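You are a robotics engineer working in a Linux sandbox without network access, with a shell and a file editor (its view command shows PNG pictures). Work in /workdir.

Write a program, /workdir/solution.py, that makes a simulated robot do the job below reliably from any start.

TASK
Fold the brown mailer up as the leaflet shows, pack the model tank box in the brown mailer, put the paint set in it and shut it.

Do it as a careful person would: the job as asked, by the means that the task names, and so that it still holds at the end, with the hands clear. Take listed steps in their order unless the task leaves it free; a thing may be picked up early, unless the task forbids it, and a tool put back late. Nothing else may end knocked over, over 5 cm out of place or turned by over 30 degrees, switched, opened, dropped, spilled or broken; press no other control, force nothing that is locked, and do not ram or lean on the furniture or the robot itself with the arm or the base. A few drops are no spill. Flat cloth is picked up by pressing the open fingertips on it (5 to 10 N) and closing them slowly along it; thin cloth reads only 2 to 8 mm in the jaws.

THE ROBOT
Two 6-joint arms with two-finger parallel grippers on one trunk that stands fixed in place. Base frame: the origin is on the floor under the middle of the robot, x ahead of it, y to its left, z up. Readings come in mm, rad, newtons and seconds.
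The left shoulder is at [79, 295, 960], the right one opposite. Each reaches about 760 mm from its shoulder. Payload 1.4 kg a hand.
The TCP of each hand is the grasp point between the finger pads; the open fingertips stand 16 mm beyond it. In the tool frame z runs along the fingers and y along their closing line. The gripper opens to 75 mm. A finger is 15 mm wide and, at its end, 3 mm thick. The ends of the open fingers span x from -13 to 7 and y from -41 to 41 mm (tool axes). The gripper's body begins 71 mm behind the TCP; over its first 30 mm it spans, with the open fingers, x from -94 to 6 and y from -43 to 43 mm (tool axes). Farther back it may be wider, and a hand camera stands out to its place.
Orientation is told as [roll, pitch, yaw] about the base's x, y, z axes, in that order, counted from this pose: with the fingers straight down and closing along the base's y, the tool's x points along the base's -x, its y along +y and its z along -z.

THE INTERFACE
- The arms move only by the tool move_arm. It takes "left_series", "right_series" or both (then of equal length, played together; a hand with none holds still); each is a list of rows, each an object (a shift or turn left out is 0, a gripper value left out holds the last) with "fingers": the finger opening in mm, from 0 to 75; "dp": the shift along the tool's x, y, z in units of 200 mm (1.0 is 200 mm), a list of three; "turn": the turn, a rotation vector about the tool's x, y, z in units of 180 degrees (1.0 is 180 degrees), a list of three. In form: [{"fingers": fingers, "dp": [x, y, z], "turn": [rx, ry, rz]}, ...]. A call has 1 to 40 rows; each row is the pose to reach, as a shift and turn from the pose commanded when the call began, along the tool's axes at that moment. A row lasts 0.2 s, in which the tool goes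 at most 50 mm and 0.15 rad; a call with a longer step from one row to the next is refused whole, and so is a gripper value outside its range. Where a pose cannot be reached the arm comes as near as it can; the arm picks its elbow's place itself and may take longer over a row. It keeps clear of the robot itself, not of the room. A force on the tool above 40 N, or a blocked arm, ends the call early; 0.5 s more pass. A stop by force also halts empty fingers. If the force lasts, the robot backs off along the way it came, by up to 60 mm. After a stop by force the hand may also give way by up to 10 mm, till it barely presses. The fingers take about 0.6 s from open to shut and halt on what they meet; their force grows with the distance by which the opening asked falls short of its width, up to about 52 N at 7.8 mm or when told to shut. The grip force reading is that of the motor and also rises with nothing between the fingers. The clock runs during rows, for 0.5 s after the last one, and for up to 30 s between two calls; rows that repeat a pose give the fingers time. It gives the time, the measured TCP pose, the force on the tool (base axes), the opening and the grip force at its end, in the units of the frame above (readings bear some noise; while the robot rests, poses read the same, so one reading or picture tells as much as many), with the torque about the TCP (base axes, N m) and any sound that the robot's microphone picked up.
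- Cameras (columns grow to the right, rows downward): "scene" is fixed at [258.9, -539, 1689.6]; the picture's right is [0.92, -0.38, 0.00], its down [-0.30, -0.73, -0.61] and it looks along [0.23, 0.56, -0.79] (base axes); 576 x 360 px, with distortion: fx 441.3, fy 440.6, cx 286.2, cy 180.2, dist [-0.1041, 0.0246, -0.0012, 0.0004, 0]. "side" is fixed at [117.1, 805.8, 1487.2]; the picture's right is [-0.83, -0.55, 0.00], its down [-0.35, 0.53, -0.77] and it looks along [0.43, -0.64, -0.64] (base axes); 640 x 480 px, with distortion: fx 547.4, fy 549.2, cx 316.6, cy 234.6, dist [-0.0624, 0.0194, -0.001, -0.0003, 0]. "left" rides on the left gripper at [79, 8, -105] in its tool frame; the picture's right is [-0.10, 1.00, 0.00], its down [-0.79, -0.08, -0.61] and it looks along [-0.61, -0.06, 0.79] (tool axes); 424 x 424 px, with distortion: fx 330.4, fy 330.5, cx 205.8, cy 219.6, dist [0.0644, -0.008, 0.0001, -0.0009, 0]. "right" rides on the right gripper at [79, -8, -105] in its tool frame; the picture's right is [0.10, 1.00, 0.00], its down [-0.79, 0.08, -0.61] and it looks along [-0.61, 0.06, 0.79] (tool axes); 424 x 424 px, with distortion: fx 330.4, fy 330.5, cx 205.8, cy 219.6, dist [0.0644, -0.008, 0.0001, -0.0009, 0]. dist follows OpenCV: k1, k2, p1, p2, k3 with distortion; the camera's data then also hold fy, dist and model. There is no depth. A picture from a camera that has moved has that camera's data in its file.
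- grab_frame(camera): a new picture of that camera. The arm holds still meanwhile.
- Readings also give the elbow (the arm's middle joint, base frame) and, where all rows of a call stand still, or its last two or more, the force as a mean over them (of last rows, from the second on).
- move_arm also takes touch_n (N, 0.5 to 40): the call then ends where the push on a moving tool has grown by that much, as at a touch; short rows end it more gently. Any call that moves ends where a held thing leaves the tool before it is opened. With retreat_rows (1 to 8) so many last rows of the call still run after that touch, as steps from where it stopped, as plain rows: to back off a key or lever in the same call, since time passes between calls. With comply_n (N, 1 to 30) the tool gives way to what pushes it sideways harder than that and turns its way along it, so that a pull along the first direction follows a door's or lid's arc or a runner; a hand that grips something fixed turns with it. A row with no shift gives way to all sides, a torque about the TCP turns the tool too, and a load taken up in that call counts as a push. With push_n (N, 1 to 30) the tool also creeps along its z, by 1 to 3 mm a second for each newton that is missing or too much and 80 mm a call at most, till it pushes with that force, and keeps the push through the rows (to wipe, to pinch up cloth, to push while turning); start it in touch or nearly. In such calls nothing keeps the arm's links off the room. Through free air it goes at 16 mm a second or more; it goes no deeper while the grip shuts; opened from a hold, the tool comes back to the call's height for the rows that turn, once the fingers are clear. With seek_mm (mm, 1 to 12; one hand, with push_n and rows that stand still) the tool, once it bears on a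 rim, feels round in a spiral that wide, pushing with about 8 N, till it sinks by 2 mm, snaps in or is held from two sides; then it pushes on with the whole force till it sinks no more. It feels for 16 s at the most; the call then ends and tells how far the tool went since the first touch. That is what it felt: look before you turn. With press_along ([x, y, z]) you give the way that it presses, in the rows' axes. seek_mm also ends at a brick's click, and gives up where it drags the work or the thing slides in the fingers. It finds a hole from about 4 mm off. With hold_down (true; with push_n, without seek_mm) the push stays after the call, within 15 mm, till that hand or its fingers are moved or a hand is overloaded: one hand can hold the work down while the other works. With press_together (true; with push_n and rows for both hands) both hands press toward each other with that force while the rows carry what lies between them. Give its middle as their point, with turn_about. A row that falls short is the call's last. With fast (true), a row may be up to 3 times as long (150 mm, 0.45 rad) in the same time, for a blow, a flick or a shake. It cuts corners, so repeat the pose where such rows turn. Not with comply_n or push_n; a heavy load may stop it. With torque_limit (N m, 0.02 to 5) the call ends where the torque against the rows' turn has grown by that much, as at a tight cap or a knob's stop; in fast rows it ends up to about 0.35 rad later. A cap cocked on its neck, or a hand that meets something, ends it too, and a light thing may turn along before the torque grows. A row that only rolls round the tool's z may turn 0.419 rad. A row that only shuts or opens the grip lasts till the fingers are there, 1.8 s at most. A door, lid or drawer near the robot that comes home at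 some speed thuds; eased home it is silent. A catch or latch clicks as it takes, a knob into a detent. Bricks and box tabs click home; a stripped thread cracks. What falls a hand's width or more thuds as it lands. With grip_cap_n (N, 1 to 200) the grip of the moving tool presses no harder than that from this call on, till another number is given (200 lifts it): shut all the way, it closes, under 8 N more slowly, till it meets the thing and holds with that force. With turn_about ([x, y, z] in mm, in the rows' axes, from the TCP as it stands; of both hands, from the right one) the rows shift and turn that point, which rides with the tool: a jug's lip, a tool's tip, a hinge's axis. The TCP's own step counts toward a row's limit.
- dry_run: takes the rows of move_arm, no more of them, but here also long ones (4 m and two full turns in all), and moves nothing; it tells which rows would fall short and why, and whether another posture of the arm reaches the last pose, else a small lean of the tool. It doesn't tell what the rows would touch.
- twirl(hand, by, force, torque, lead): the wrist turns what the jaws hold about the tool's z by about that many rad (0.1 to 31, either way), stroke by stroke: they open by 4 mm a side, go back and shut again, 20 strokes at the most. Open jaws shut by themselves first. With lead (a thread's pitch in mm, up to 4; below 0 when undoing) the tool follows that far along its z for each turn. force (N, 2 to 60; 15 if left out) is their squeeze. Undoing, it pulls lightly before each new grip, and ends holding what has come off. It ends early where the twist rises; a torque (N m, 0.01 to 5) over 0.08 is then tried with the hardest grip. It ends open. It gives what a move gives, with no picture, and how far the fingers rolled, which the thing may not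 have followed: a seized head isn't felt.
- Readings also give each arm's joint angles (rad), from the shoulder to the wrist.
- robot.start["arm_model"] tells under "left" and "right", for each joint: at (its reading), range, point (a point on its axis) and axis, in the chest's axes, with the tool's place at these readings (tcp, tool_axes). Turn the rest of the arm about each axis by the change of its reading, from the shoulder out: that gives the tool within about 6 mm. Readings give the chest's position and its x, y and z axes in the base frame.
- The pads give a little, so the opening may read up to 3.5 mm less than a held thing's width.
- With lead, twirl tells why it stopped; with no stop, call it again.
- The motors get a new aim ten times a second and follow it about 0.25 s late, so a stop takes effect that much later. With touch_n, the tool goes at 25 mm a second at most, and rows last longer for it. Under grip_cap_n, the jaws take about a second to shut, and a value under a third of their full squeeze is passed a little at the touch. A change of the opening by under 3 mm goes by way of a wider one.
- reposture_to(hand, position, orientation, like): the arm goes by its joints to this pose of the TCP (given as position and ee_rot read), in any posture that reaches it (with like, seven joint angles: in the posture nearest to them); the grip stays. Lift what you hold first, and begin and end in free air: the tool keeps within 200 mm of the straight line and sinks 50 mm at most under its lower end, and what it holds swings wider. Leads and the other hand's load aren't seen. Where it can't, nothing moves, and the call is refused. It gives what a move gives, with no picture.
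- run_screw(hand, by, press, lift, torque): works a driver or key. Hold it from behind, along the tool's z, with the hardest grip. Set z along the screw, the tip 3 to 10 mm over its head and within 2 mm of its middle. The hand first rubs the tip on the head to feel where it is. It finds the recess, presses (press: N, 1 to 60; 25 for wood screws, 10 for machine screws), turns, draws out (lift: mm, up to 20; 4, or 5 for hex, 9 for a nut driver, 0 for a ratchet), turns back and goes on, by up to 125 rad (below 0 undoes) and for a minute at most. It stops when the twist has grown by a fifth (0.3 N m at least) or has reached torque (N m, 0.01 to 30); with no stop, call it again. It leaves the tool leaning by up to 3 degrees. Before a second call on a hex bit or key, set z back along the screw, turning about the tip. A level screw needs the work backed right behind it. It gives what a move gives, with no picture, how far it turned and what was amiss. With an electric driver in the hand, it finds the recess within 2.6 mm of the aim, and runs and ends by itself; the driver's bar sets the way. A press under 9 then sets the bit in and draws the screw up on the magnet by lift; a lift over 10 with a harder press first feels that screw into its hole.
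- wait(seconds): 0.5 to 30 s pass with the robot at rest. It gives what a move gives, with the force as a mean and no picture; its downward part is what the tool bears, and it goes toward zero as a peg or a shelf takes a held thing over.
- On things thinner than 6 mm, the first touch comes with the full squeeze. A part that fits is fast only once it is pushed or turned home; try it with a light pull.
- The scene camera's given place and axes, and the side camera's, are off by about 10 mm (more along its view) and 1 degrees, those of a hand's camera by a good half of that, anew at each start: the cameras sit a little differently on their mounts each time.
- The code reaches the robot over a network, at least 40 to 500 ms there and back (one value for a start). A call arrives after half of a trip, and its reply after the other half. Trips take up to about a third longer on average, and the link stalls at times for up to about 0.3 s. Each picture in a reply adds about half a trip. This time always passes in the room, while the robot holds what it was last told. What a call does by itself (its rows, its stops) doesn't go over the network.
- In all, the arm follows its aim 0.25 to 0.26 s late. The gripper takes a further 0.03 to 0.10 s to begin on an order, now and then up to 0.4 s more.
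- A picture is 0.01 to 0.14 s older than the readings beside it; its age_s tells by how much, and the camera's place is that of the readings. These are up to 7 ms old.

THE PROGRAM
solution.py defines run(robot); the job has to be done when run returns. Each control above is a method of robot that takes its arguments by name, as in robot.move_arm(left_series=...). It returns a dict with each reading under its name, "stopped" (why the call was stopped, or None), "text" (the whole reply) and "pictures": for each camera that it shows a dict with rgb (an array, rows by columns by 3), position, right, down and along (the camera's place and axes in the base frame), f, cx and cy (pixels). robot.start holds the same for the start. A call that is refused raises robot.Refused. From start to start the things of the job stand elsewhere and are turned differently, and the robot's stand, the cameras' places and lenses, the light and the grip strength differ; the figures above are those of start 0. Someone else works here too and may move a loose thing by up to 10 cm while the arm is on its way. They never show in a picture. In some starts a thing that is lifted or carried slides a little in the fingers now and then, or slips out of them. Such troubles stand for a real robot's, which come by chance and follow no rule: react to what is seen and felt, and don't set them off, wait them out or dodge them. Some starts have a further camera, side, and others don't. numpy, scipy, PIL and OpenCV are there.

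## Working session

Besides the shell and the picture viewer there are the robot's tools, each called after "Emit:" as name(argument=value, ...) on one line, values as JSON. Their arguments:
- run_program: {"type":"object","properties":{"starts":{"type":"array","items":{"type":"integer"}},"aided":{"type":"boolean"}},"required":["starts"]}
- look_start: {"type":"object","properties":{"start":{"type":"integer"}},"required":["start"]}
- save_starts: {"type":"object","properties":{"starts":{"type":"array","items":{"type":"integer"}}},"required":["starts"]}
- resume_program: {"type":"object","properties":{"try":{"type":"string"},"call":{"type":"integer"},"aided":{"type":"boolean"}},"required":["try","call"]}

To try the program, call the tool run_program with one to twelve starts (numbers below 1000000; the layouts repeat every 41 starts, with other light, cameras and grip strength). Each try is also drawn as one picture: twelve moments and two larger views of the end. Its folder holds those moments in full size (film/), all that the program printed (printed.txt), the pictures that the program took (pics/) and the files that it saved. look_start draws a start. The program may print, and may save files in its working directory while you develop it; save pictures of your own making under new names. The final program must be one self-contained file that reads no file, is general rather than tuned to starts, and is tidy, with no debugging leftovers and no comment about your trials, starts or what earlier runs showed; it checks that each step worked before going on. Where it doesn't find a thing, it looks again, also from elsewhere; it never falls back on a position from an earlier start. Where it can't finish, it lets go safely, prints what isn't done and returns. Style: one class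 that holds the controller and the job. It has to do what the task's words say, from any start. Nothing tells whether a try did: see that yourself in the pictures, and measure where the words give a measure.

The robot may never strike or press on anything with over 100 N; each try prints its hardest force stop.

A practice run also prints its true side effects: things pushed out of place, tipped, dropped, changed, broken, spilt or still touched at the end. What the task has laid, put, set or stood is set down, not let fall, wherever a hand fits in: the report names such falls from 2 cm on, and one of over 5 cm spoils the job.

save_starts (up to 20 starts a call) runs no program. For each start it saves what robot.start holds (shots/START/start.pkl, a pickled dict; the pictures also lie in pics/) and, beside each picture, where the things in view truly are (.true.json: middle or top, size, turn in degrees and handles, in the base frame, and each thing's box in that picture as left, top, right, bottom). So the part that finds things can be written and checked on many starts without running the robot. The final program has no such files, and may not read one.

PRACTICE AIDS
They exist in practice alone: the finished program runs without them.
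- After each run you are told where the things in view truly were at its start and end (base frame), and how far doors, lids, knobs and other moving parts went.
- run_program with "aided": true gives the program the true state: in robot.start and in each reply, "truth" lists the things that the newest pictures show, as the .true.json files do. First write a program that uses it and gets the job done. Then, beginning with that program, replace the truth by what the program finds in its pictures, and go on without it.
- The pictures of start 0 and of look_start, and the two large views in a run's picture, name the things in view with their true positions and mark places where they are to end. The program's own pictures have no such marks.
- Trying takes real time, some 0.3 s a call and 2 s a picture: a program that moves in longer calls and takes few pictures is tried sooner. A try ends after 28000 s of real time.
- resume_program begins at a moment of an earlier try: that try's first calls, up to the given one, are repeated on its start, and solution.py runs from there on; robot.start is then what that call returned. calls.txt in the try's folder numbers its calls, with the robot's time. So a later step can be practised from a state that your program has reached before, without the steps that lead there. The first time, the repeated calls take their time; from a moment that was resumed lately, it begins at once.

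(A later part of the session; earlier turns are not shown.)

```bash
cd /workdir && cat src/a_head.py src/b_arm.py
```

```text
"""Folds the mailer blank, packs the tank box and the paint set in it and shuts it.

Mailer frame: u to the right, v towards the lid, z up from the underside of the base (mm).
Hand poses are written for the right hand in that frame and mirrored for the left one.
"""
from collections import namedtuple

import cv2
import numpy as np
from scipy.ndimage import gaussian_filter, gaussian_filter1d, map_coordinates
from scipy.spatial.transform import Rotation

HANDS = ("left", "right")
SIDE = {"left": -1, "right": 1}
OTHER = {"left": "right", "right": "left"}
U, V, Z = np.eye(3)
TABLE = 750.0
CARD = 3.0
SPRING = 22.0                                   # degrees by which a crease springs back
DOWN = np.diag([-1.0, 1.0, -1.0])               # the tool's axes at zero roll, pitch and yaw
JOINTS = [0, 1, 3, 4, 5, 6]
STIFFNESS = np.array([72.0, 68.0, 67.0, 11.5, 12.0, 10.0])      # N m / rad
SLACK = np.radians([0.18, 0.68, 0.40, 0.27, 0.34, 0.30])        # by which a joint trails its aim
FLEX = np.radians([0.0, 0.08, 0.15, 0.45, 0.0, 0.0])            # per N m, unseen by the readings
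TIP = np.array([0.0, 0.0, 15.5])

# Right half of the blank: name, parent, point on the crease, direction across it, outline.
# The outline runs anticlockwise from one end of the crease to the other.
PANELS = [
    ("front", "base", (0, -51.5), (0, -1), [(-86.5, -51.5), (-86.5, -111.8), (86.5, -111.8), (86.5, -51.5)]),
    ("back", "base", (0, 51.5), (0, 1), [(86.5, 51.5), (86.5, 112.4), (-86.5, 112.4), (-86.5, 51.5)]),
    ("lid", "back", (0, 112.4), (0, 1), [(77.2, 112.4), (77.2, 212.1), (-77.2, 212.1), (-77.2, 112.4)]),
    ("tuck", "lid", (0, 212.1), (0, 1), [(73, 212.1), (73, 250), (70.5, 259), (64, 265.4), (55, 268), (-55, 268),
                                         (-64, 265.4), (-70.5, 259), (-73, 250), (-73, 212.1)]),
    ("front ear", "front", (85, -80), (1, 0), [(85, -110), (109, -108.5), (133, -94), (133, -58), (130, -55), (85, -54.5)]),
    ("back ear", "back", (85, 80), (1, 0), [(85, 54.5), (130, 55), (133, 58), (133, 94), (109, 108.5), (85, 110)]),
    ("outer", "base", (88.3, 0), (1, 0), [(88.3, -53), (149.4, -53), (149.4, 53), (88.3, 53)]),
    ("top", "outer", (149.4, 0), (1, 0), [(149.4, -49.2), (156.1, -49.2), (156.1, 49.2), (149.4, 49.2)]),
    ("inner", "top", (156.1, 0), (1, 0), [(156.1, -49), (216, -46), (216, 46), (156.1, 49)]),
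    ("wing", "lid", (77.2, 160), (1, 0), [(77.2, 115), (90, 117.8), (100, 122.7), (110.3, 130.6), (120.3, 141.7),
                                          (130.2, 157), (130, 187.5), (77.2, 206.5)]),
]
BASE = [(-88.3, -51.5), (88.3, -51.5), (88.3, 51.5), (-88.3, 51.5)]

# Layout of the estimated state: joint zeros, camera mounts, the mailer's pose, its folds, one picture's own error.
ZERO = {"left": slice(0, 6), "right": slice(6, 12)}
MOUNT = {"left": slice(12, 18), "right": slice(18, 24), "scene": slice(24, 30), "side": slice(30, 36)}
POSE, FOLDS, WOBBLE = slice(36, 42), slice(42, 58), slice(58, 64)

Spot = namedtuple("Spot", "pose opening wrench")
Panel = namedtuple("Panel", "name parent pivot axis outline normals limits")


class Trouble(Exception):
    """A step did not go as planned."""


def turn(axis, degrees):
    return cv2.Rodrigues(np.radians(degrees) * np.asarray(axis, float))[0]


def frame(rotation=np.eye(3), position=(0, 0, 0)):
    pose = np.eye(4)
    pose[:3, :3], pose[:3, 3] = rotation, position
    return pose


def screw(x):
    return frame(cv2.Rodrigues(np.array(x[:3], float))[0], x[3:6])


def rotvec(rotation):
    return Rotation.from_matrix(rotation).as_rotvec()


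def carry(pose, points):
    return np.asarray(points, float) @ pose[:3, :3].T + pose[:3, 3]


def inverse(pose):
    return frame(pose[:3, :3].T, -pose[:3, :3].T @ pose[:3, 3])


def unit(vectors):
    vectors = np.asarray(vectors, float)
    return vectors / (np.linalg.norm(vectors, axis=-1, keepdims=True) + 1e-12)


def polar(degrees):
    return np.cos(np.radians(degrees)), np.sin(np.radians(degrees))


class MailerJob:
    def __init__(self, robot):
        self.robot = robot
        self.reading = robot.start
        self.arms = {hand: self.arm_model(hand) for hand in HANDS}
        self.aim = {hand: self.read_pose(hand) for hand in HANDS}
        self.joints = {hand: self.read_joints(hand) for hand in HANDS}
        self.drift = {hand: np.zeros(6) for hand in HANDS}
        self.wrench = {hand: np.zeros(6) for hand in HANDS}
        self.opening = {hand: 75.0 for hand in HANDS}
        self.panels = self.cut_panels()
        self.index = {panel.name: k for k, panel in enumerate(self.panels)}
        self.marks = self.edge_marks()
        self.state = np.zeros(64)
        self.spread = np.diag(np.r_[[0.04] * 12, ([0.012] * 3 + [5, 5, 8]) * 2, ([0.02] * 3 + [10, 10, 15]) * 2,
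                                    [1e-4] * 28] ** 2)
        self.obstacles = []

    # ------------------------------------------------------------------ the arms

    def arm_model(self, hand):
        model, start = self.robot.start["arm_model"][hand], self.robot.start
        chest = frame(np.array(start["chest axes"], float).T, start["chest position"])
        tool = frame(Rotation.from_matrix(np.array(model["tool_axes"]).T).as_matrix(), model["tcp"])
        return {"axes": unit(np.array(model["axis"])[JOINTS] @ chest[:3, :3].T),
                "points": carry(chest, np.array(model["point"])[JOINTS]), "tool": chest @ tool,
                "at": np.array(model["at"])[JOINTS], "range": np.array(model["range"])[JOINTS]}

    def read_pose(self, hand):
        rotation = Rotation.from_euler("xyz", self.reading[hand + "_ee_rot"]).as_matrix() @ DOWN
        return frame(rotation, self.reading[hand + "_position"])

    def read_joints(self, hand):
        return np.array(self.reading[hand + "_joint angles"], float)[JOINTS]

    def chain(self, hand, joints):
        """The tool's pose and each joint's axis and place, by the robot's own model."""
        arm, link, axes, points = self.arms[hand], np.eye(4), [], []
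        for axis, point, angle in zip(arm["axes"], arm["points"], joints - arm["at"]):
            axes.append(link[:3, :3] @ axis)
            points.append(carry(link, point))
            rotation = cv2.Rodrigues(axis * angle)[0]
            link = link @ frame(rotation, point - rotation @ point)
        return link @ arm["tool"], np.array(axes), np.array(points)

    def true_chain(self, hand, joints):
        """As chain, with the calibrated joint zeros and the sag under the arm's weight."""
        tool, axes, points = self.chain(hand, joints)
        weights = np.array([[1, 1, 0, 0, 0, 0], [1, 1, 1, 0, 0, 0], [1] * 6]) * np.array([[0.012], [0.008], [0.008]])
        levers = np.array([points[2], points[3], carry(tool, (-40, 0, -140))])[:, None] - points
        load = ((levers[..., 0] * axes[:, 1] - levers[..., 1] * axes[:, 0]) * weights).sum(0)
        return self.chain(hand, joints + self.state[ZERO[hand]] + FLEX * load)

    def tool(self, hand):
        return self.true_chain(hand, self.read_joints(hand))[0]

    def solve(self, hand, pose, joints=None):
        """Joint readings that truly bring the tool to the pose, and their least margin to a joint's end."""
        if joints is None:
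            bearing = SIDE[hand] * np.arctan2(*(pose[:2, 3] - self.arms[hand]["points"][0, :2])[::-1])
            roll = SIDE[hand] * np.arctan2(pose[1, 0] + pose[0, 1], pose[1, 1] - pose[0, 0])
            joints = np.array([bearing, 0.4, 1.6, 1.0, 1.57, (bearing + roll + np.pi) % (2 * np.pi) - np.pi])
        for _ in range(40):
            tool, axes, points = self.true_chain(hand, joints)
            error = np.r_[pose[:3, 3] - tool[:3, 3], 200 * rotvec(pose[:3, :3] @ tool[:3, :3].T)]
            if np.linalg.norm(error) < 0.05:
                ends = self.arms[hand]["range"]
                return joints, min((joints - ends[:, 0]).min(), (ends[:, 1] - joints).min())
            jacobian = np.vstack([np.cross(axes, tool[:3, 3] - points).T, 200 * axes.T])
            step = np.linalg.solve(jacobian.T @ jacobian + 10 * np.eye(6), jacobian.T @ error)
            joints = joints + step / max(1.0, np.abs(step).max() / 0.4)
        return joints, -1.0

    @staticmethod
    def spot(base, point, rotation, opening, at=TIP, push=(0, 0, 0)):
        """The hand with its point `at` on `point`, pushing there; given in the frame `base`, which may be a mirrored one."""
        axes, lever = base[:3, :3], rotation @ np.asarray(at, float)
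        pose = frame(axes @ rotation @ np.diag([1.0, np.sign(np.linalg.det(axes)), 1.0]), carry(base, point - lever))
        force = axes @ np.asarray(push, float)
        return Spot(pose, opening, np.r_[force, np.cross(axes @ lever, force) / 1000])

    def here(self, hand, shift=(0, 0, 0), opening=None):
        """Where the hand is meant to be now, shifted along the base's axes."""
        pose = frame(position=shift) @ self.true_chain(hand, self.joints[hand])[0]
        return Spot(pose, self.opening[hand] if opening is None else opening, np.zeros(6))

    def move(self, pace=30.0, rest=0, cap=None, **paths):
        """Takes the hands through their spots in straight lines, by up to `pace` mm a row."""
        paths = {hand: [path] if isinstance(path, Spot) else path for hand, path in paths.items()}
        last = {hand: self.here(hand)._replace(wrench=self.wrench[hand]) for hand in paths}
        joints = {hand: self.joints[hand] for hand in paths}
        tracks = {hand: [] for hand in paths}
        for k in range(max(map(len, paths.values()))):
            goal = {hand: path[min(k, len(path) - 1)] for hand, path in paths.items()}
            steps = {hand: inverse(last[hand].pose) @ goal[hand].pose for hand in paths}
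            count = int(max(max(np.linalg.norm(step[:3, 3]) / pace, np.linalg.norm(rotvec(step[:3, :3])) / 0.12,
                                np.linalg.norm((goal[hand].wrench - last[hand].wrench)[:3]) / 8)
                            for hand, step in steps.items())) + 1
            for hand, step in steps.items():
                for part in np.arange(1, count + 1) / count:
                    pose = last[hand].pose @ screw(part * np.r_[rotvec(step[:3, :3]), step[:3, 3]])
                    joints[hand], margin = self.solve(hand, pose, joints[hand])
                    if margin < 0.01:
                        raise Trouble(f"the {hand} hand cannot reach {np.round(pose[:3, 3])}")
                    wrench = (1 - part) * last[hand].wrench + part * goal[hand].wrench
                    tracks[hand].append((joints[hand], goal[hand].opening, wrench))
            last = goal
        self.play({hand: track + track[-1:] * rest for hand, track in tracks.items()}, cap)

    def land(self, hand, goal):
        """Sets the hand down on the spot first and only then loads it; gives by how much higher it came to rest."""
        self.move(pace=8, rest=1, **{hand: Spot(frame(position=-4 * Z) @ goal.pose, goal.opening, np.zeros(6))})
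        rise = float(np.clip(self.tool(hand)[2, 3] - goal.pose[2, 3], -4, 4))
        self.move(rest=1, **{hand: goal._replace(pose=frame(position=rise * Z) @ goal.pose)})
        return rise

    def leave(self, hand, *path, pace=15):
        """Unloads the hand where it is, and only then moves it away."""
        self.move(pace=pace, **{hand: [self.here(hand)] * 2 + list(path)})

    def play(self, tracks, cap=None):
        """Runs joint tracks, aiming beyond them by what the joints' friction and the wanted push take up."""
        aims = {}
        for hand, track in tracks.items():
            before, drift, aims[hand] = self.joints[hand], self.drift[hand], []
            for joints, opening, wrench in track:
                drift = np.clip(drift + 3 * (joints - before), -SLACK, SLACK)
                tool, axes, points = self.chain(hand, joints)
                torques = np.cross(axes, tool[:3, 3] - points) @ wrench[:3] / 1000 + axes @ wrench[3:]
                ends = self.arms[hand]["range"]
                aim = np.clip(joints + drift + torques / STIFFNESS, ends[:, 0] + 0.012, ends[:, 1] - 0.012)
                aims[hand].append(self.chain(hand, aim)[0])
                before = joints
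            self.joints[hand], self.opening[hand], self.wrench[hand] = track[-1]
            self.drift[hand] = drift
        rows, last = [], dict(self.aim)
        for k in range(len(track)):
            steps = {hand: inverse(last[hand]) @ aims[hand][k] for hand in tracks}
            steps = {hand: np.r_[rotvec(step[:3, :3]), step[:3, 3]] for hand, step in steps.items()}
            count = int(max(max(np.linalg.norm(s[:3]) / 0.148, np.linalg.norm(s[3:]) / 49.5) for s in steps.values())) + 1
            rows += [{hand: (last[hand] @ screw(steps[hand] * n / count), tracks[hand][k][1]) for hand in tracks}
                     for n in range(1, count + 1)]
            last = {hand: aims[hand][k] for hand in tracks}
        for first in range(0, len(rows), 40):
            self.send(rows[first:first + 40], cap)

    def send(self, rows, cap):
        orders = {} if cap is None else {"grip_cap_n": cap}
        for hand in rows[0]:
            steps = [(inverse(self.aim[hand]) @ row[hand][0], row[hand][1]) for row in rows]
            orders[hand + "_series"] = [{"fingers": float(opening), "dp": (step[:3, 3] / 200).tolist(),
                                         "turn": (rotvec(step[:3, :3]) / np.pi).tolist()} for step, opening in steps]
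        self.reading = self.robot.move_arm(**orders)
        self.aim.update({hand: pose for hand, (pose, _) in rows[-1].items()})
        if self.reading["stopped"] or "out of reach" in self.reading["text"]:
            self.regain()

    def regain(self):
        """After a call that fell short, takes the hands' true places for their aims."""
        cause = self.reading["stopped"] or "a pose was out of reach"
        for hand in HANDS:
            self.joints[hand], self.aim[hand] = self.read_joints(hand), self.read_pose(hand)
            self.drift[hand], self.wrench[hand] = np.zeros(6), np.zeros(6)
        raise Trouble(f"a move was cut short: {cause}")

    def settle(self, *hands):
        """Nudges hands in free air until they are within a millimetre or so of where they are meant to be."""
        for _ in range(2):
            tracks = {}
            for hand in hands:
                wanted, joints = self.joints[hand], self.read_joints(hand)
                miss = self.chain(hand, wanted)[0][:3, 3] - self.chain(hand, joints)[0][:3, 3]
                if np.linalg.norm(miss) > 1.3:
                    error, lead = wanted - joints, self.drift[hand] + wanted - joints
                    lead = np.where(lead * error > 0, np.maximum(abs(lead), 0.7 * SLACK), SLACK) * np.sign(error)
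                    tracks[hand] = np.where(abs(error) > 0.001, lead, self.drift[hand])
            if not tracks:
                return
            self.drift.update(tracks)
            self.send([{hand: (self.chain(hand, self.joints[hand] + lead)[0], self.opening[hand])
                        for hand, lead in tracks.items()}], None)

    def grip(self, hand, opening, cap=None, rest=0):
        self.play({hand: [(self.joints[hand], opening, self.wrench[hand])] * (1 + rest)}, cap)
        return self.reading[hand + "_opening"]

    # ------------------------------------------------------------------ keeping clear

    @staticmethod
    def hull(hand, opening):
        """Balls (x, y, z, radius) in tool axes that make up the hand."""
        rows = [(14, -3, 1.5), (5, -11, 2.5), (-4, -18, 3), (-16, -25, 4), (-30, -33, 5.5), (-45, -45, 7.5), (-62, -70, 10)]
        balls = [(x, side * (opening / 2 + r), z, r) for z, far, r in rows for side in (-1, 1)
                 for x in np.linspace(far, 7 - r, 2 + int(-far / 12))]
        balls += [(x, y, -86, 15) for x in np.linspace(-79, -9, 5) for y in (-28, -9, 9, 28)]
        balls += [(-44, 0, z, 35) for z in (-130, -160, -190)]
        balls += [(x, -8 * SIDE[hand], -105, r) for x, r in ((15, 12), (35, 12), (55, 12), (82, 24))]
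        return np.array(balls, float)

    def balls(self, hand, joints, opening):
        """The hand, wrist and forearm as balls in the base frame."""
        tool, axes, points = self.true_chain(hand, joints)
        hull = self.hull(hand, opening)
        wrist = points[4] - axes[4] * ((points[4] - points[3]) @ axes[4])
        arm = [np.r_[wrist + axes[4] * d, 35] for d in (-67, -33, 0, 33, 67)] + [np.r_[points[3], 54]]
        arm += [np.r_[points[3] + (points[2] - points[3]) * part, 32] for part in np.linspace(0.2, 1, 6)]
        return np.vstack([np.c_[carry(tool, hull[:, :3]), hull[:, 3]], arm])

    def card_gaps(self, balls):
        """For each panel, how far the nearest ball is from it."""
        gaps = []
        for panel, pose in zip(self.panels, self.panel_poses()):
            local = carry(inverse(pose), balls[:, :3])
            beside = np.maximum((local[:, :2] @ panel.normals.T - panel.limits).max(1), 0)
            gaps.append((np.hypot(beside, local[:, 2] - CARD / 2) - balls[:, 3]).min() - CARD / 2)
        return np.array(gaps)

    def room_gap(self, balls):
        """How far the balls are from the robot's own platform and from the things that stand about."""
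        gaps = []
        for pose, half in self.obstacles + [(frame(position=(0, 0, 840)), (172, 450, 25))]:
            beyond = np.maximum(np.abs(carry(inverse(pose), balls[:, :3])) - half, 0)
            gaps.append((np.linalg.norm(beyond, axis=1) - balls[:, 3]).min())
        return min(gaps)

    @staticmethod
    def arm_gap(one, two):
        return (np.linalg.norm(one[:, None, :3] - two[:, :3], axis=2) - one[:, 3:] - two[:, 3]).min()

    def gaps(self, hand, joints, opening):
        balls, other = self.balls(hand, joints, opening), OTHER[hand]
        return np.array([(balls[:, 2] - balls[:, 3]).min() - TABLE, self.card_gaps(balls).min(), self.room_gap(balls),
                         self.arm_gap(balls, self.balls(other, self.joints[other], self.opening[other]))])

    def route(self, hand, goal):
        """A joint track to the goal that keeps clear of everything: straight if it can be, else by way of higher poses."""
        start, (end, margin) = self.joints[hand], self.solve(hand, goal.pose)
        if margin < 0.01:
            raise Trouble(f"the {hand} hand cannot reach {np.round(goal.pose[:3, 3])}")
        openings = (self.opening[hand], goal.opening)
        ends = [self.gaps(hand, joints, opening) for joints, opening in zip((start, end), openings)]

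        def lifted(joints, rise, back):
            pose = self.true_chain(hand, joints)[0]
            inward = unit((self.arms[hand]["points"][0] - pose[:3, 3]) * (1, 1, 0))
            found, margin = self.solve(hand, frame(position=rise * Z + back * inward) @ pose, joints)
            return found if margin > 0.02 else None

        def leg(first, second):
            reach = np.linalg.norm(self.chain(hand, second)[0][:3, 3] - self.chain(hand, first)[0][:3, 3])
            return list(np.linspace(first, second, int(max(reach / 40, np.abs(second - first).max() / 0.12)) + 2)[1:])

        best = (-np.inf, None)
        for rise, back in ((0, 0), (40, 0), (80, 20), (60, 80), (130, 40), (110, 120), (200, 100), (180, 180)):
            vias = [lifted(joints, rise, back) for joints in (start, end)] if rise else []
            stops = [start] + [via for via in vias if via is not None] + [end]
            track = sum((leg(a, b) for a, b in zip(stops, stops[1:])), [])
            places = np.array([self.chain(hand, joints)[0][:3, 3] for joints in [start] + track])
            slack = np.inf
            for joints, place in zip(track, places[1:]):
                away = np.linalg.norm(place - places[[0, -1]], axis=1)
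                wanted = np.minimum(22, np.min([gap - 3 + 0.15 * d for gap, d in zip(ends, away)], axis=0))
                slack = min(slack, (self.gaps(hand, joints, goal.opening) - wanted).min())
                if slack < best[0]:
                    break
            if slack > best[0]:
                best = (slack, track)
            if slack >= 0:
                break
        if best[0] < -12:
            raise Trouble(f"the {hand} hand finds no clear way")
        return [(joints, goal.opening, np.zeros(6)) for joints in best[1]]

    def travel(self, **goals):
        """Takes the hands through free air to their goals, together where they stay apart."""
        tracks = {hand: self.route(hand, goal) for hand, goal in goals.items()}
        count = max(map(len, tracks.values()))
        tracks = {hand: track + track[-1:] * (count - len(track)) for hand, track in tracks.items()}
        if len(tracks) == 2 and min(self.arm_gap(self.balls("left", *a[:2]), self.balls("right", *b[:2]))
                                    for a, b in zip(tracks["left"], tracks["right"])) < 20:
            for hand, goal in goals.items():
                self.travel(**{hand: goal})
        else:
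            self.play({hand: track + track[-1:] for hand, track in tracks.items()})
```

```bash
cd /workdir && cat src/c_model.py src/d_see.py src/e_job.py src/z_tail.py
```

```text
    # ------------------------------------------------------------------ the mailer's model

    @staticmethod
    def cut_panels():
        def panel(name, parent, pivot, across, outline):
            outline = np.array(outline, float)
            normals = unit((np.roll(outline, -1, 0) - outline) @ [[0, -1], [1, 0]])
            return Panel(name, parent, np.r_[pivot, CARD / 2], np.array([across[1], -across[0], 0.0]), outline, normals,
                         (normals * outline).sum(1))

        panels = [panel("base", None, (0, 0), (0, 0), BASE)] + [panel(*row) for row in PANELS[:4]]
        middle = [p.name for p in panels]
        for hand, side in SIDE.items():
            for name, parent, pivot, across, outline in PANELS[4:]:
                flip = np.array([side, 1])
                panels.append(panel(f"{hand} {name}", parent if parent in middle else f"{hand} {parent}",
                                    flip * pivot, flip * across, (flip * outline)[::side]))
        return panels

    def box(self):
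        return frame(Rotation.from_euler("xyz", self.state[POSE][:3]).as_matrix(), self.state[POSE][3:])

    def side(self, hand, pose=None):
        """The mailer's frame with u towards that hand."""
        return (self.box() if pose is None else pose) @ np.diag([SIDE[hand], 1.0, 1.0, 1.0])

    def crease(self, name, towards):
        """A frame on the panel's crease that rides with its parent: u along it, the way of `towards`; v across it."""
        panel = self.panels[self.index[name]]
        pose = self.panel_poses()[self.index[panel.parent]]
        along = panel.axis * np.sign(pose[:3, :3] @ panel.axis @ towards)
        return pose @ frame(np.array([along, np.cross(Z, panel.axis), Z]).T, panel.pivot * (1, 1, 0))

    def fold(self, name):
        return np.degrees(self.state[FOLDS][self.index[name] - 1])

    def panel_poses(self):
        """For each panel, the pose that takes the flat blank's coordinates to the base frame."""
        poses = [self.box()]
        for panel, angle in zip(self.panels[1:], self.state[FOLDS]):
            rotation = cv2.Rodrigues(panel.axis * angle)[0]
            poses.append(poses[self.index[panel.parent]] @ frame(rotation, panel.pivot - rotation @ panel.pivot))
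        return np.array(poses)

    def restart(self, where, values, deviations):
        """Sets part of the state anew, unrelated to all that is known."""
        where = np.arange(len(self.state))[where]
        self.state[where] = values
        self.spread[where, :] = self.spread[:, where] = 0
        self.spread[where, where] = np.square(deviations)

    def expect(self, name, degrees, doubt):
        self.restart(FOLDS.start + self.index[name] - 1, np.radians(degrees), np.radians(doubt))

    def place(self, pose, doubt):
        """Takes the mailer to lie on the table about there."""
        yaw = np.arctan2(pose[1, 0], pose[0, 0])
        self.restart(POSE, [0, 0, yaw, pose[0, 3], pose[1, 3], TABLE], [1e-3, 1e-3, doubt / 150, doubt, doubt, 0.1])

    def edge_marks(self):
        """Points along the cut edges and the creases: panel, place, direction out of the panel, whether a crease."""
        marks = []
        for k, panel in enumerate(self.panels[1:], 1):
            corners = panel.outline
            for n, (first, second) in enumerate(zip(corners, np.roll(corners, -1, 0))):
                count = max(1, int(np.linalg.norm(second - first) / 5))
                for part in (np.arange(count) + 0.5) / count:
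                    point, crease = first + part * (second - first), n == len(corners) - 1
                    beyond = point + 2.5 * panel.normals[n]
                    joined = any((p.normals @ beyond < p.limits).all() for p in self.panels)
                    notch = np.hypot(point[0], point[1] + 112) < 13
                    slot = abs(abs(point[0]) - 88) < 3 and abs(point[1]) < 14 or abs(point[0]) > 215 and abs(point[1]) < 12
                    rim = crease and panel.name.endswith(("top", "inner"))
                    if (crease or not joined) and not (notch or slot or rim):
                        marks.append((k, *point, *panel.normals[n], crease))
        marks = np.array(marks)
        flat = np.zeros((len(marks), 1))
        owners = marks[:, 0].astype(int)
        moved = np.eye(len(self.panels), dtype=bool)
        for k, panel in enumerate(self.panels[1:], 1):
            moved[k] |= moved[self.index[panel.parent]]
        return {"panel": owners, "point": np.c_[marks[:, 1:3], flat + CARD / 2], "out": np.c_[marks[:, 3:5], flat],
                "crease": marks[:, 5] > 0, "moved": moved[owners, 1:]}

    # ------------------------------------------------------------------ seeing

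    def snap(self, camera):
        return self.prepare(camera, self.robot.grab_frame(camera=camera)["pictures"][camera])

    def prepare(self, camera, picture):
        axes = Rotation.from_matrix(np.array([picture[key] for key in ("right", "down", "along")]).T).as_matrix()
        shot = {"camera": camera, "pose": frame(axes, picture["position"]), "rgb": picture["rgb"],
                "focal": np.array([picture["f"], picture.get("fy", picture["f"])]),
                "centre": np.array([picture["cx"], picture["cy"]]), "dist": np.array(picture.get("dist", np.zeros(5)))}
        if camera in HANDS:
            shot.update(joints=self.read_joints(camera), opening=self.opening[camera],
                        pose=inverse(self.read_pose(camera)) @ shot["pose"])
        colour = gaussian_filter(picture["rgb"].astype(np.float32), (0.7, 0.7, 0))
        red, green, blue = colour.transpose(2, 0, 1)
        shot.update(red=red, brown=red - blue, card=(red - blue > 0.28 * red) & (green > 0.6 * red) & (red > 45))
        return shot

    def camera_pose(self, shot):
        """The camera's true pose, and how each of its unknowns would move it (turn, shift at the origin)."""
        camera, twists = shot["camera"], np.zeros((len(self.state), 6))
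        pose = shot["pose"]
        if camera in HANDS:
            tool, axes, points = self.true_chain(camera, shot["joints"])
            twists[ZERO[camera]] = np.c_[axes, np.cross(points, axes)]
            pose = tool @ pose
        for where in (MOUNT[camera], WOBBLE):
            pose = pose @ screw(self.state[where])
            axes = pose[:3, :3].T
            twists[where] = np.block([[axes, np.cross(pose[:3, 3], axes)], [np.zeros((3, 3)), axes]])
        return pose, twists

    @staticmethod
    def project(shot, pose, points):
        local = carry(inverse(pose), points)
        x, y = (local[..., k] / np.maximum(local[..., 2], 1.0) for k in (0, 1))
        k1, k2, p1, p2, _ = shot["dist"]
        r2 = np.minimum(x * x + y * y, 1.5)
        radial = 1 + k1 * r2 + k2 * r2 * r2
        return np.stack([x * radial + 2 * p1 * x * y + p2 * (r2 + 2 * x * x),
                         y * radial + 2 * p2 * x * y + p1 * (r2 + 2 * y * y)], -1) * shot["focal"] + shot["centre"]

    @staticmethod
    def sample(image, pixels):
        return map_coordinates(image, [pixels[..., 1], pixels[..., 0]], order=1, mode="nearest")

    def learn_fingertips(self, shot):
        """Finds the two open fingertips in a hand's picture, which tells where its camera sits."""
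        where, level = MOUNT[shot["camera"]], np.median(shot["red"][shot["card"]]) if shot["card"].any() else 150
        tips = np.array([(6.0, side * (shot["opening"] / 2 + 1.4), 14.0) for side in (-1, 1)])

        def pixels(mount):
            return self.project(shot, shot["pose"] @ screw(mount), tips)

        for k, guess in enumerate(pixels(self.state[where])):
            left, top = np.maximum(guess.astype(int) - (35, 40), 0)
            window = cv2.resize(shot["red"][top:top + 90, left:left + 70], None, fx=4, fy=4, interpolation=cv2.INTER_CUBIC)
            finger = np.percentile(window[-60:], 10)
            dark = cv2.morphologyEx((window < (finger + level) / 2).astype(np.uint8), cv2.MORPH_OPEN, np.ones((7, 7)))
            labels = cv2.connectedComponents(dark)[1]
            rows, columns = np.nonzero((labels == np.bincount(labels[-1], dark[-1]).argmax()) & (dark > 0))
            if len(rows) < 2000 or rows.min() < 8 or np.ptp(columns[rows < rows.min() + 28]) > 50:
                continue
            seen = np.array([columns[rows < rows.min() + 8].mean() - 1.5, rows.min() - 2]) / 4 + (left, top)
            now = pixels(self.state[where])[k]
            slope = np.zeros((2, len(self.state)))
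            slope[:, where] = np.array([(pixels(self.state[where] + d)[k] - now) / 1e-4 for d in 1e-4 * np.eye(6)]).T
            doubt = slope @ self.spread @ slope.T + 0.7 ** 2 * np.eye(2)
            if (seen - now) @ np.linalg.solve(doubt, seen - now) < 20:
                gain = self.spread @ slope.T @ np.linalg.inv(doubt)
                self.state += gain @ (seen - now)
                self.spread -= gain @ slope @ self.spread

    def place_marks(self, eye, chosen=slice(None)):
        """The marks in the base frame, on the face that is turned to the eye, with their directions out and along."""
        poses = self.panel_poses()[self.marks["panel"][chosen]]
        points = np.einsum("nij,nj->ni", poses[:, :3, :3], self.marks["point"][chosen]) + poses[:, :3, 3]
        out, face = np.einsum("nij,nj->ni", poses[:, :3, :3], self.marks["out"][chosen]), poses[:, :3, 2]
        face = face * np.sign(((eye - points) * face).sum(1))[:, None]
        return points + face * CARD / 2, out, face

    def hidden(self, eye, points):
        """Which points some panel hides from the eye."""
        hidden = np.zeros(len(points), bool)
        for panel, pose in zip(self.panels, self.panel_poses()):
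            start, ends = carry(inverse(pose), eye), carry(inverse(pose), points)
            part = (CARD / 2 - start[2]) / (ends[:, 2] - start[2] + 1e-9)
            hits = start[:2] + part[:, None] * (ends[:, :2] - start[:2])
            hidden |= (part > 0) & (part < 1) & ((hits @ panel.normals.T - panel.limits).max(1) < 0)
        return hidden

    def find_edges(self, shot, reach):
        """Looks across each mark in view for its edge; gives the marks, the edges' pixels and their normals."""
        pose = self.camera_pose(shot)[0]
        points, out, face = self.place_marks(pose[:3, 3])
        pixels = self.project(shot, pose, points)
        normals = unit((self.project(shot, pose, points + np.cross(face, out)) - pixels) @ [[0, -1], [1, 0]])
        normals *= np.sign(((self.project(shot, pose, points + out) - pixels) * normals).sum(1))[:, None]
        size = np.array(shot["red"].shape[::-1])
        seen = ((points - pose[:3, 3]) @ pose[:3, 2] > 30) & (np.abs(pixels - size / 2) < size / 2 - 3).all(1)
        chosen = np.nonzero(seen & ~self.hidden(pose[:3, 3], points))[0]
        steps = np.arange(-reach - 8, reach + 8.01, 0.5)
        lines = pixels[chosen, None] + normals[chosen, None] * steps[:, None]
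        inside = (np.abs(lines - size / 2) < size / 2 - 3).all(-1)
        brown, red = self.sample(shot["brown"], lines), self.sample(shot["red"], lines)
        level = np.median(shot["brown"][shot["card"]]) if shot["card"].any() else 50.0
        score = -2 * gaussian_filter1d(brown, 1.5, order=1, axis=1) / level
        score *= (np.roll(brown, 8, 1) > 0.6 * level) & (np.roll(brown, -12, 1) < 0.5 * level) & (np.roll(red, -14, 1) > 75)
        valley = 150 * gaussian_filter1d(np.log(red + 1), 4, order=2, axis=1) * (brown.min(1) > 0.55 * level)[:, None]
        score = np.where(self.marks["crease"][chosen, None], valley * (reach <= 8), score)
        score *= (np.abs(steps) <= reach) & np.roll(inside, -14, 1) & np.roll(inside, 8, 1)
        best = (score * (1 - 0.3 * np.abs(steps) / reach)).argmax(1).clip(1, len(steps) - 2)
        before, peak, after = (score[np.arange(len(best)), best + k] for k in (-1, 0, 1))
        offsets = steps[best] + 0.5 * np.clip(0.5 * (before - after) / (before - 2 * peak + after - 1e-9), -0.5, 0.5)
        found = (peak > 0.08) & (np.abs(offsets) < reach - 0.3)
        chosen = chosen[found]
        return chosen, pixels[chosen] + normals[chosen] * offsets[found, None], normals[chosen]

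    def edge_errors(self, shot, chosen, edges, normals):
        """How far the marks lie from their edges (pixels), and how that changes with the state."""
        pose, twists = self.camera_pose(shot)
        points = self.place_marks(pose[:3, 3], chosen)[0]
        pixels = self.project(shot, pose, points)
        slopes = np.stack([((self.project(shot, pose, points + 0.01 * axis) - pixels) * normals).sum(1) / 0.01
                           for axis in np.eye(3)], 1)
        poses = self.panel_poses()
        axes = np.array([poses[0][:3, 0], poses[0][:3, 1], Z])
        twists = -twists
        twists[POSE] = np.block([[axes, np.cross(poses[0][:3, 3], axes)], [np.zeros((3, 3)), np.eye(3)]])
        for k, (panel, link) in enumerate(zip(self.panels[1:], poses[1:]), FOLDS.start):
            axis = link[:3, :3] @ panel.axis
            twists[k] = np.r_[axis, np.cross(carry(link, panel.pivot), axis)]
        jacobian = np.c_[np.cross(points, slopes), slopes] @ twists.T
        jacobian[:, FOLDS] *= self.marks["moved"][chosen]
        return ((pixels - edges) * normals).sum(1), jacobian

    def fit(self, shot, reaches):
        """Draws the state towards the edges in the picture; gives the number of marks that then lie on an edge."""
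        self.restart(WOBBLE, 0, [0.004] * 3 + [0.9] * 3)
        prior, knowledge = self.state.copy(), np.linalg.inv(self.spread)
        for reach in reaches:
            edges, scale = self.find_edges(shot, reach), max(0.8, reach / 4)
            for _ in range(3):
                errors, jacobian = self.edge_errors(shot, *edges)
                weights = 1 / (scale ** 2 + errors ** 2)
                curvature = knowledge + jacobian.T @ (jacobian * weights[:, None])
                self.state -= np.linalg.solve(curvature, jacobian.T @ (errors * weights) + knowledge @ (self.state - prior))
        self.spread = np.linalg.inv(curvature)
        return int((np.abs(errors) < 1.2).sum())

    # ------------------------------------------------------------------ the job

    @staticmethod
    def tilted(yaw, *tilts):
        """Tool axes in the mailer's frame: fingers down, camera `yaw` degrees from +u, then each (axis, degrees)."""
        rotation = turn(Z, yaw) @ np.diag([1.0, -1.0, -1.0])
        for axis, degrees in tilts:
            rotation = turn(axis, degrees) @ rotation
        return rotation

    def park(self, *hands):
        self.travel(**{hand: Spot(frame(turn(Z, SIDE[hand] * 60) @ DOWN, (300, -SIDE[hand] * 300, 940)), 75, np.zeros(6))
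                       for hand in hands})

    def calibrate(self):
        """Each hand looks at the flat blank from several postures, which gives its joint zeros and its camera's mount."""
        base = frame(turn(Z, -90), self.box()[:3, 3])
        views = [((110, 0, 120), 0, 10, 15), ((95, -10, 90), -80, 15, 15), ((110, 20, 80), 0, 35, -25),
                 ((110, 0, 90), -45, 5, 35), ((100, 30, 110), 30, 30, 25)]
        for n, (point, yaw, out, back) in enumerate(views):
            self.travel(**{hand: self.spot(self.side(hand, base), point, self.tilted(yaw, (V, out), (U, back)), 75)
                           for hand in HANDS})
            for hand in HANDS:
                shot = self.snap(hand)
                self.learn_fingertips(shot)
                self.fit(shot, (45, 35, 25, 15, 8, 5, 3, 3) if n < 2 else (20, 12, 6, 3, 3))


def run(robot):
    MailerJob(robot).run()
```

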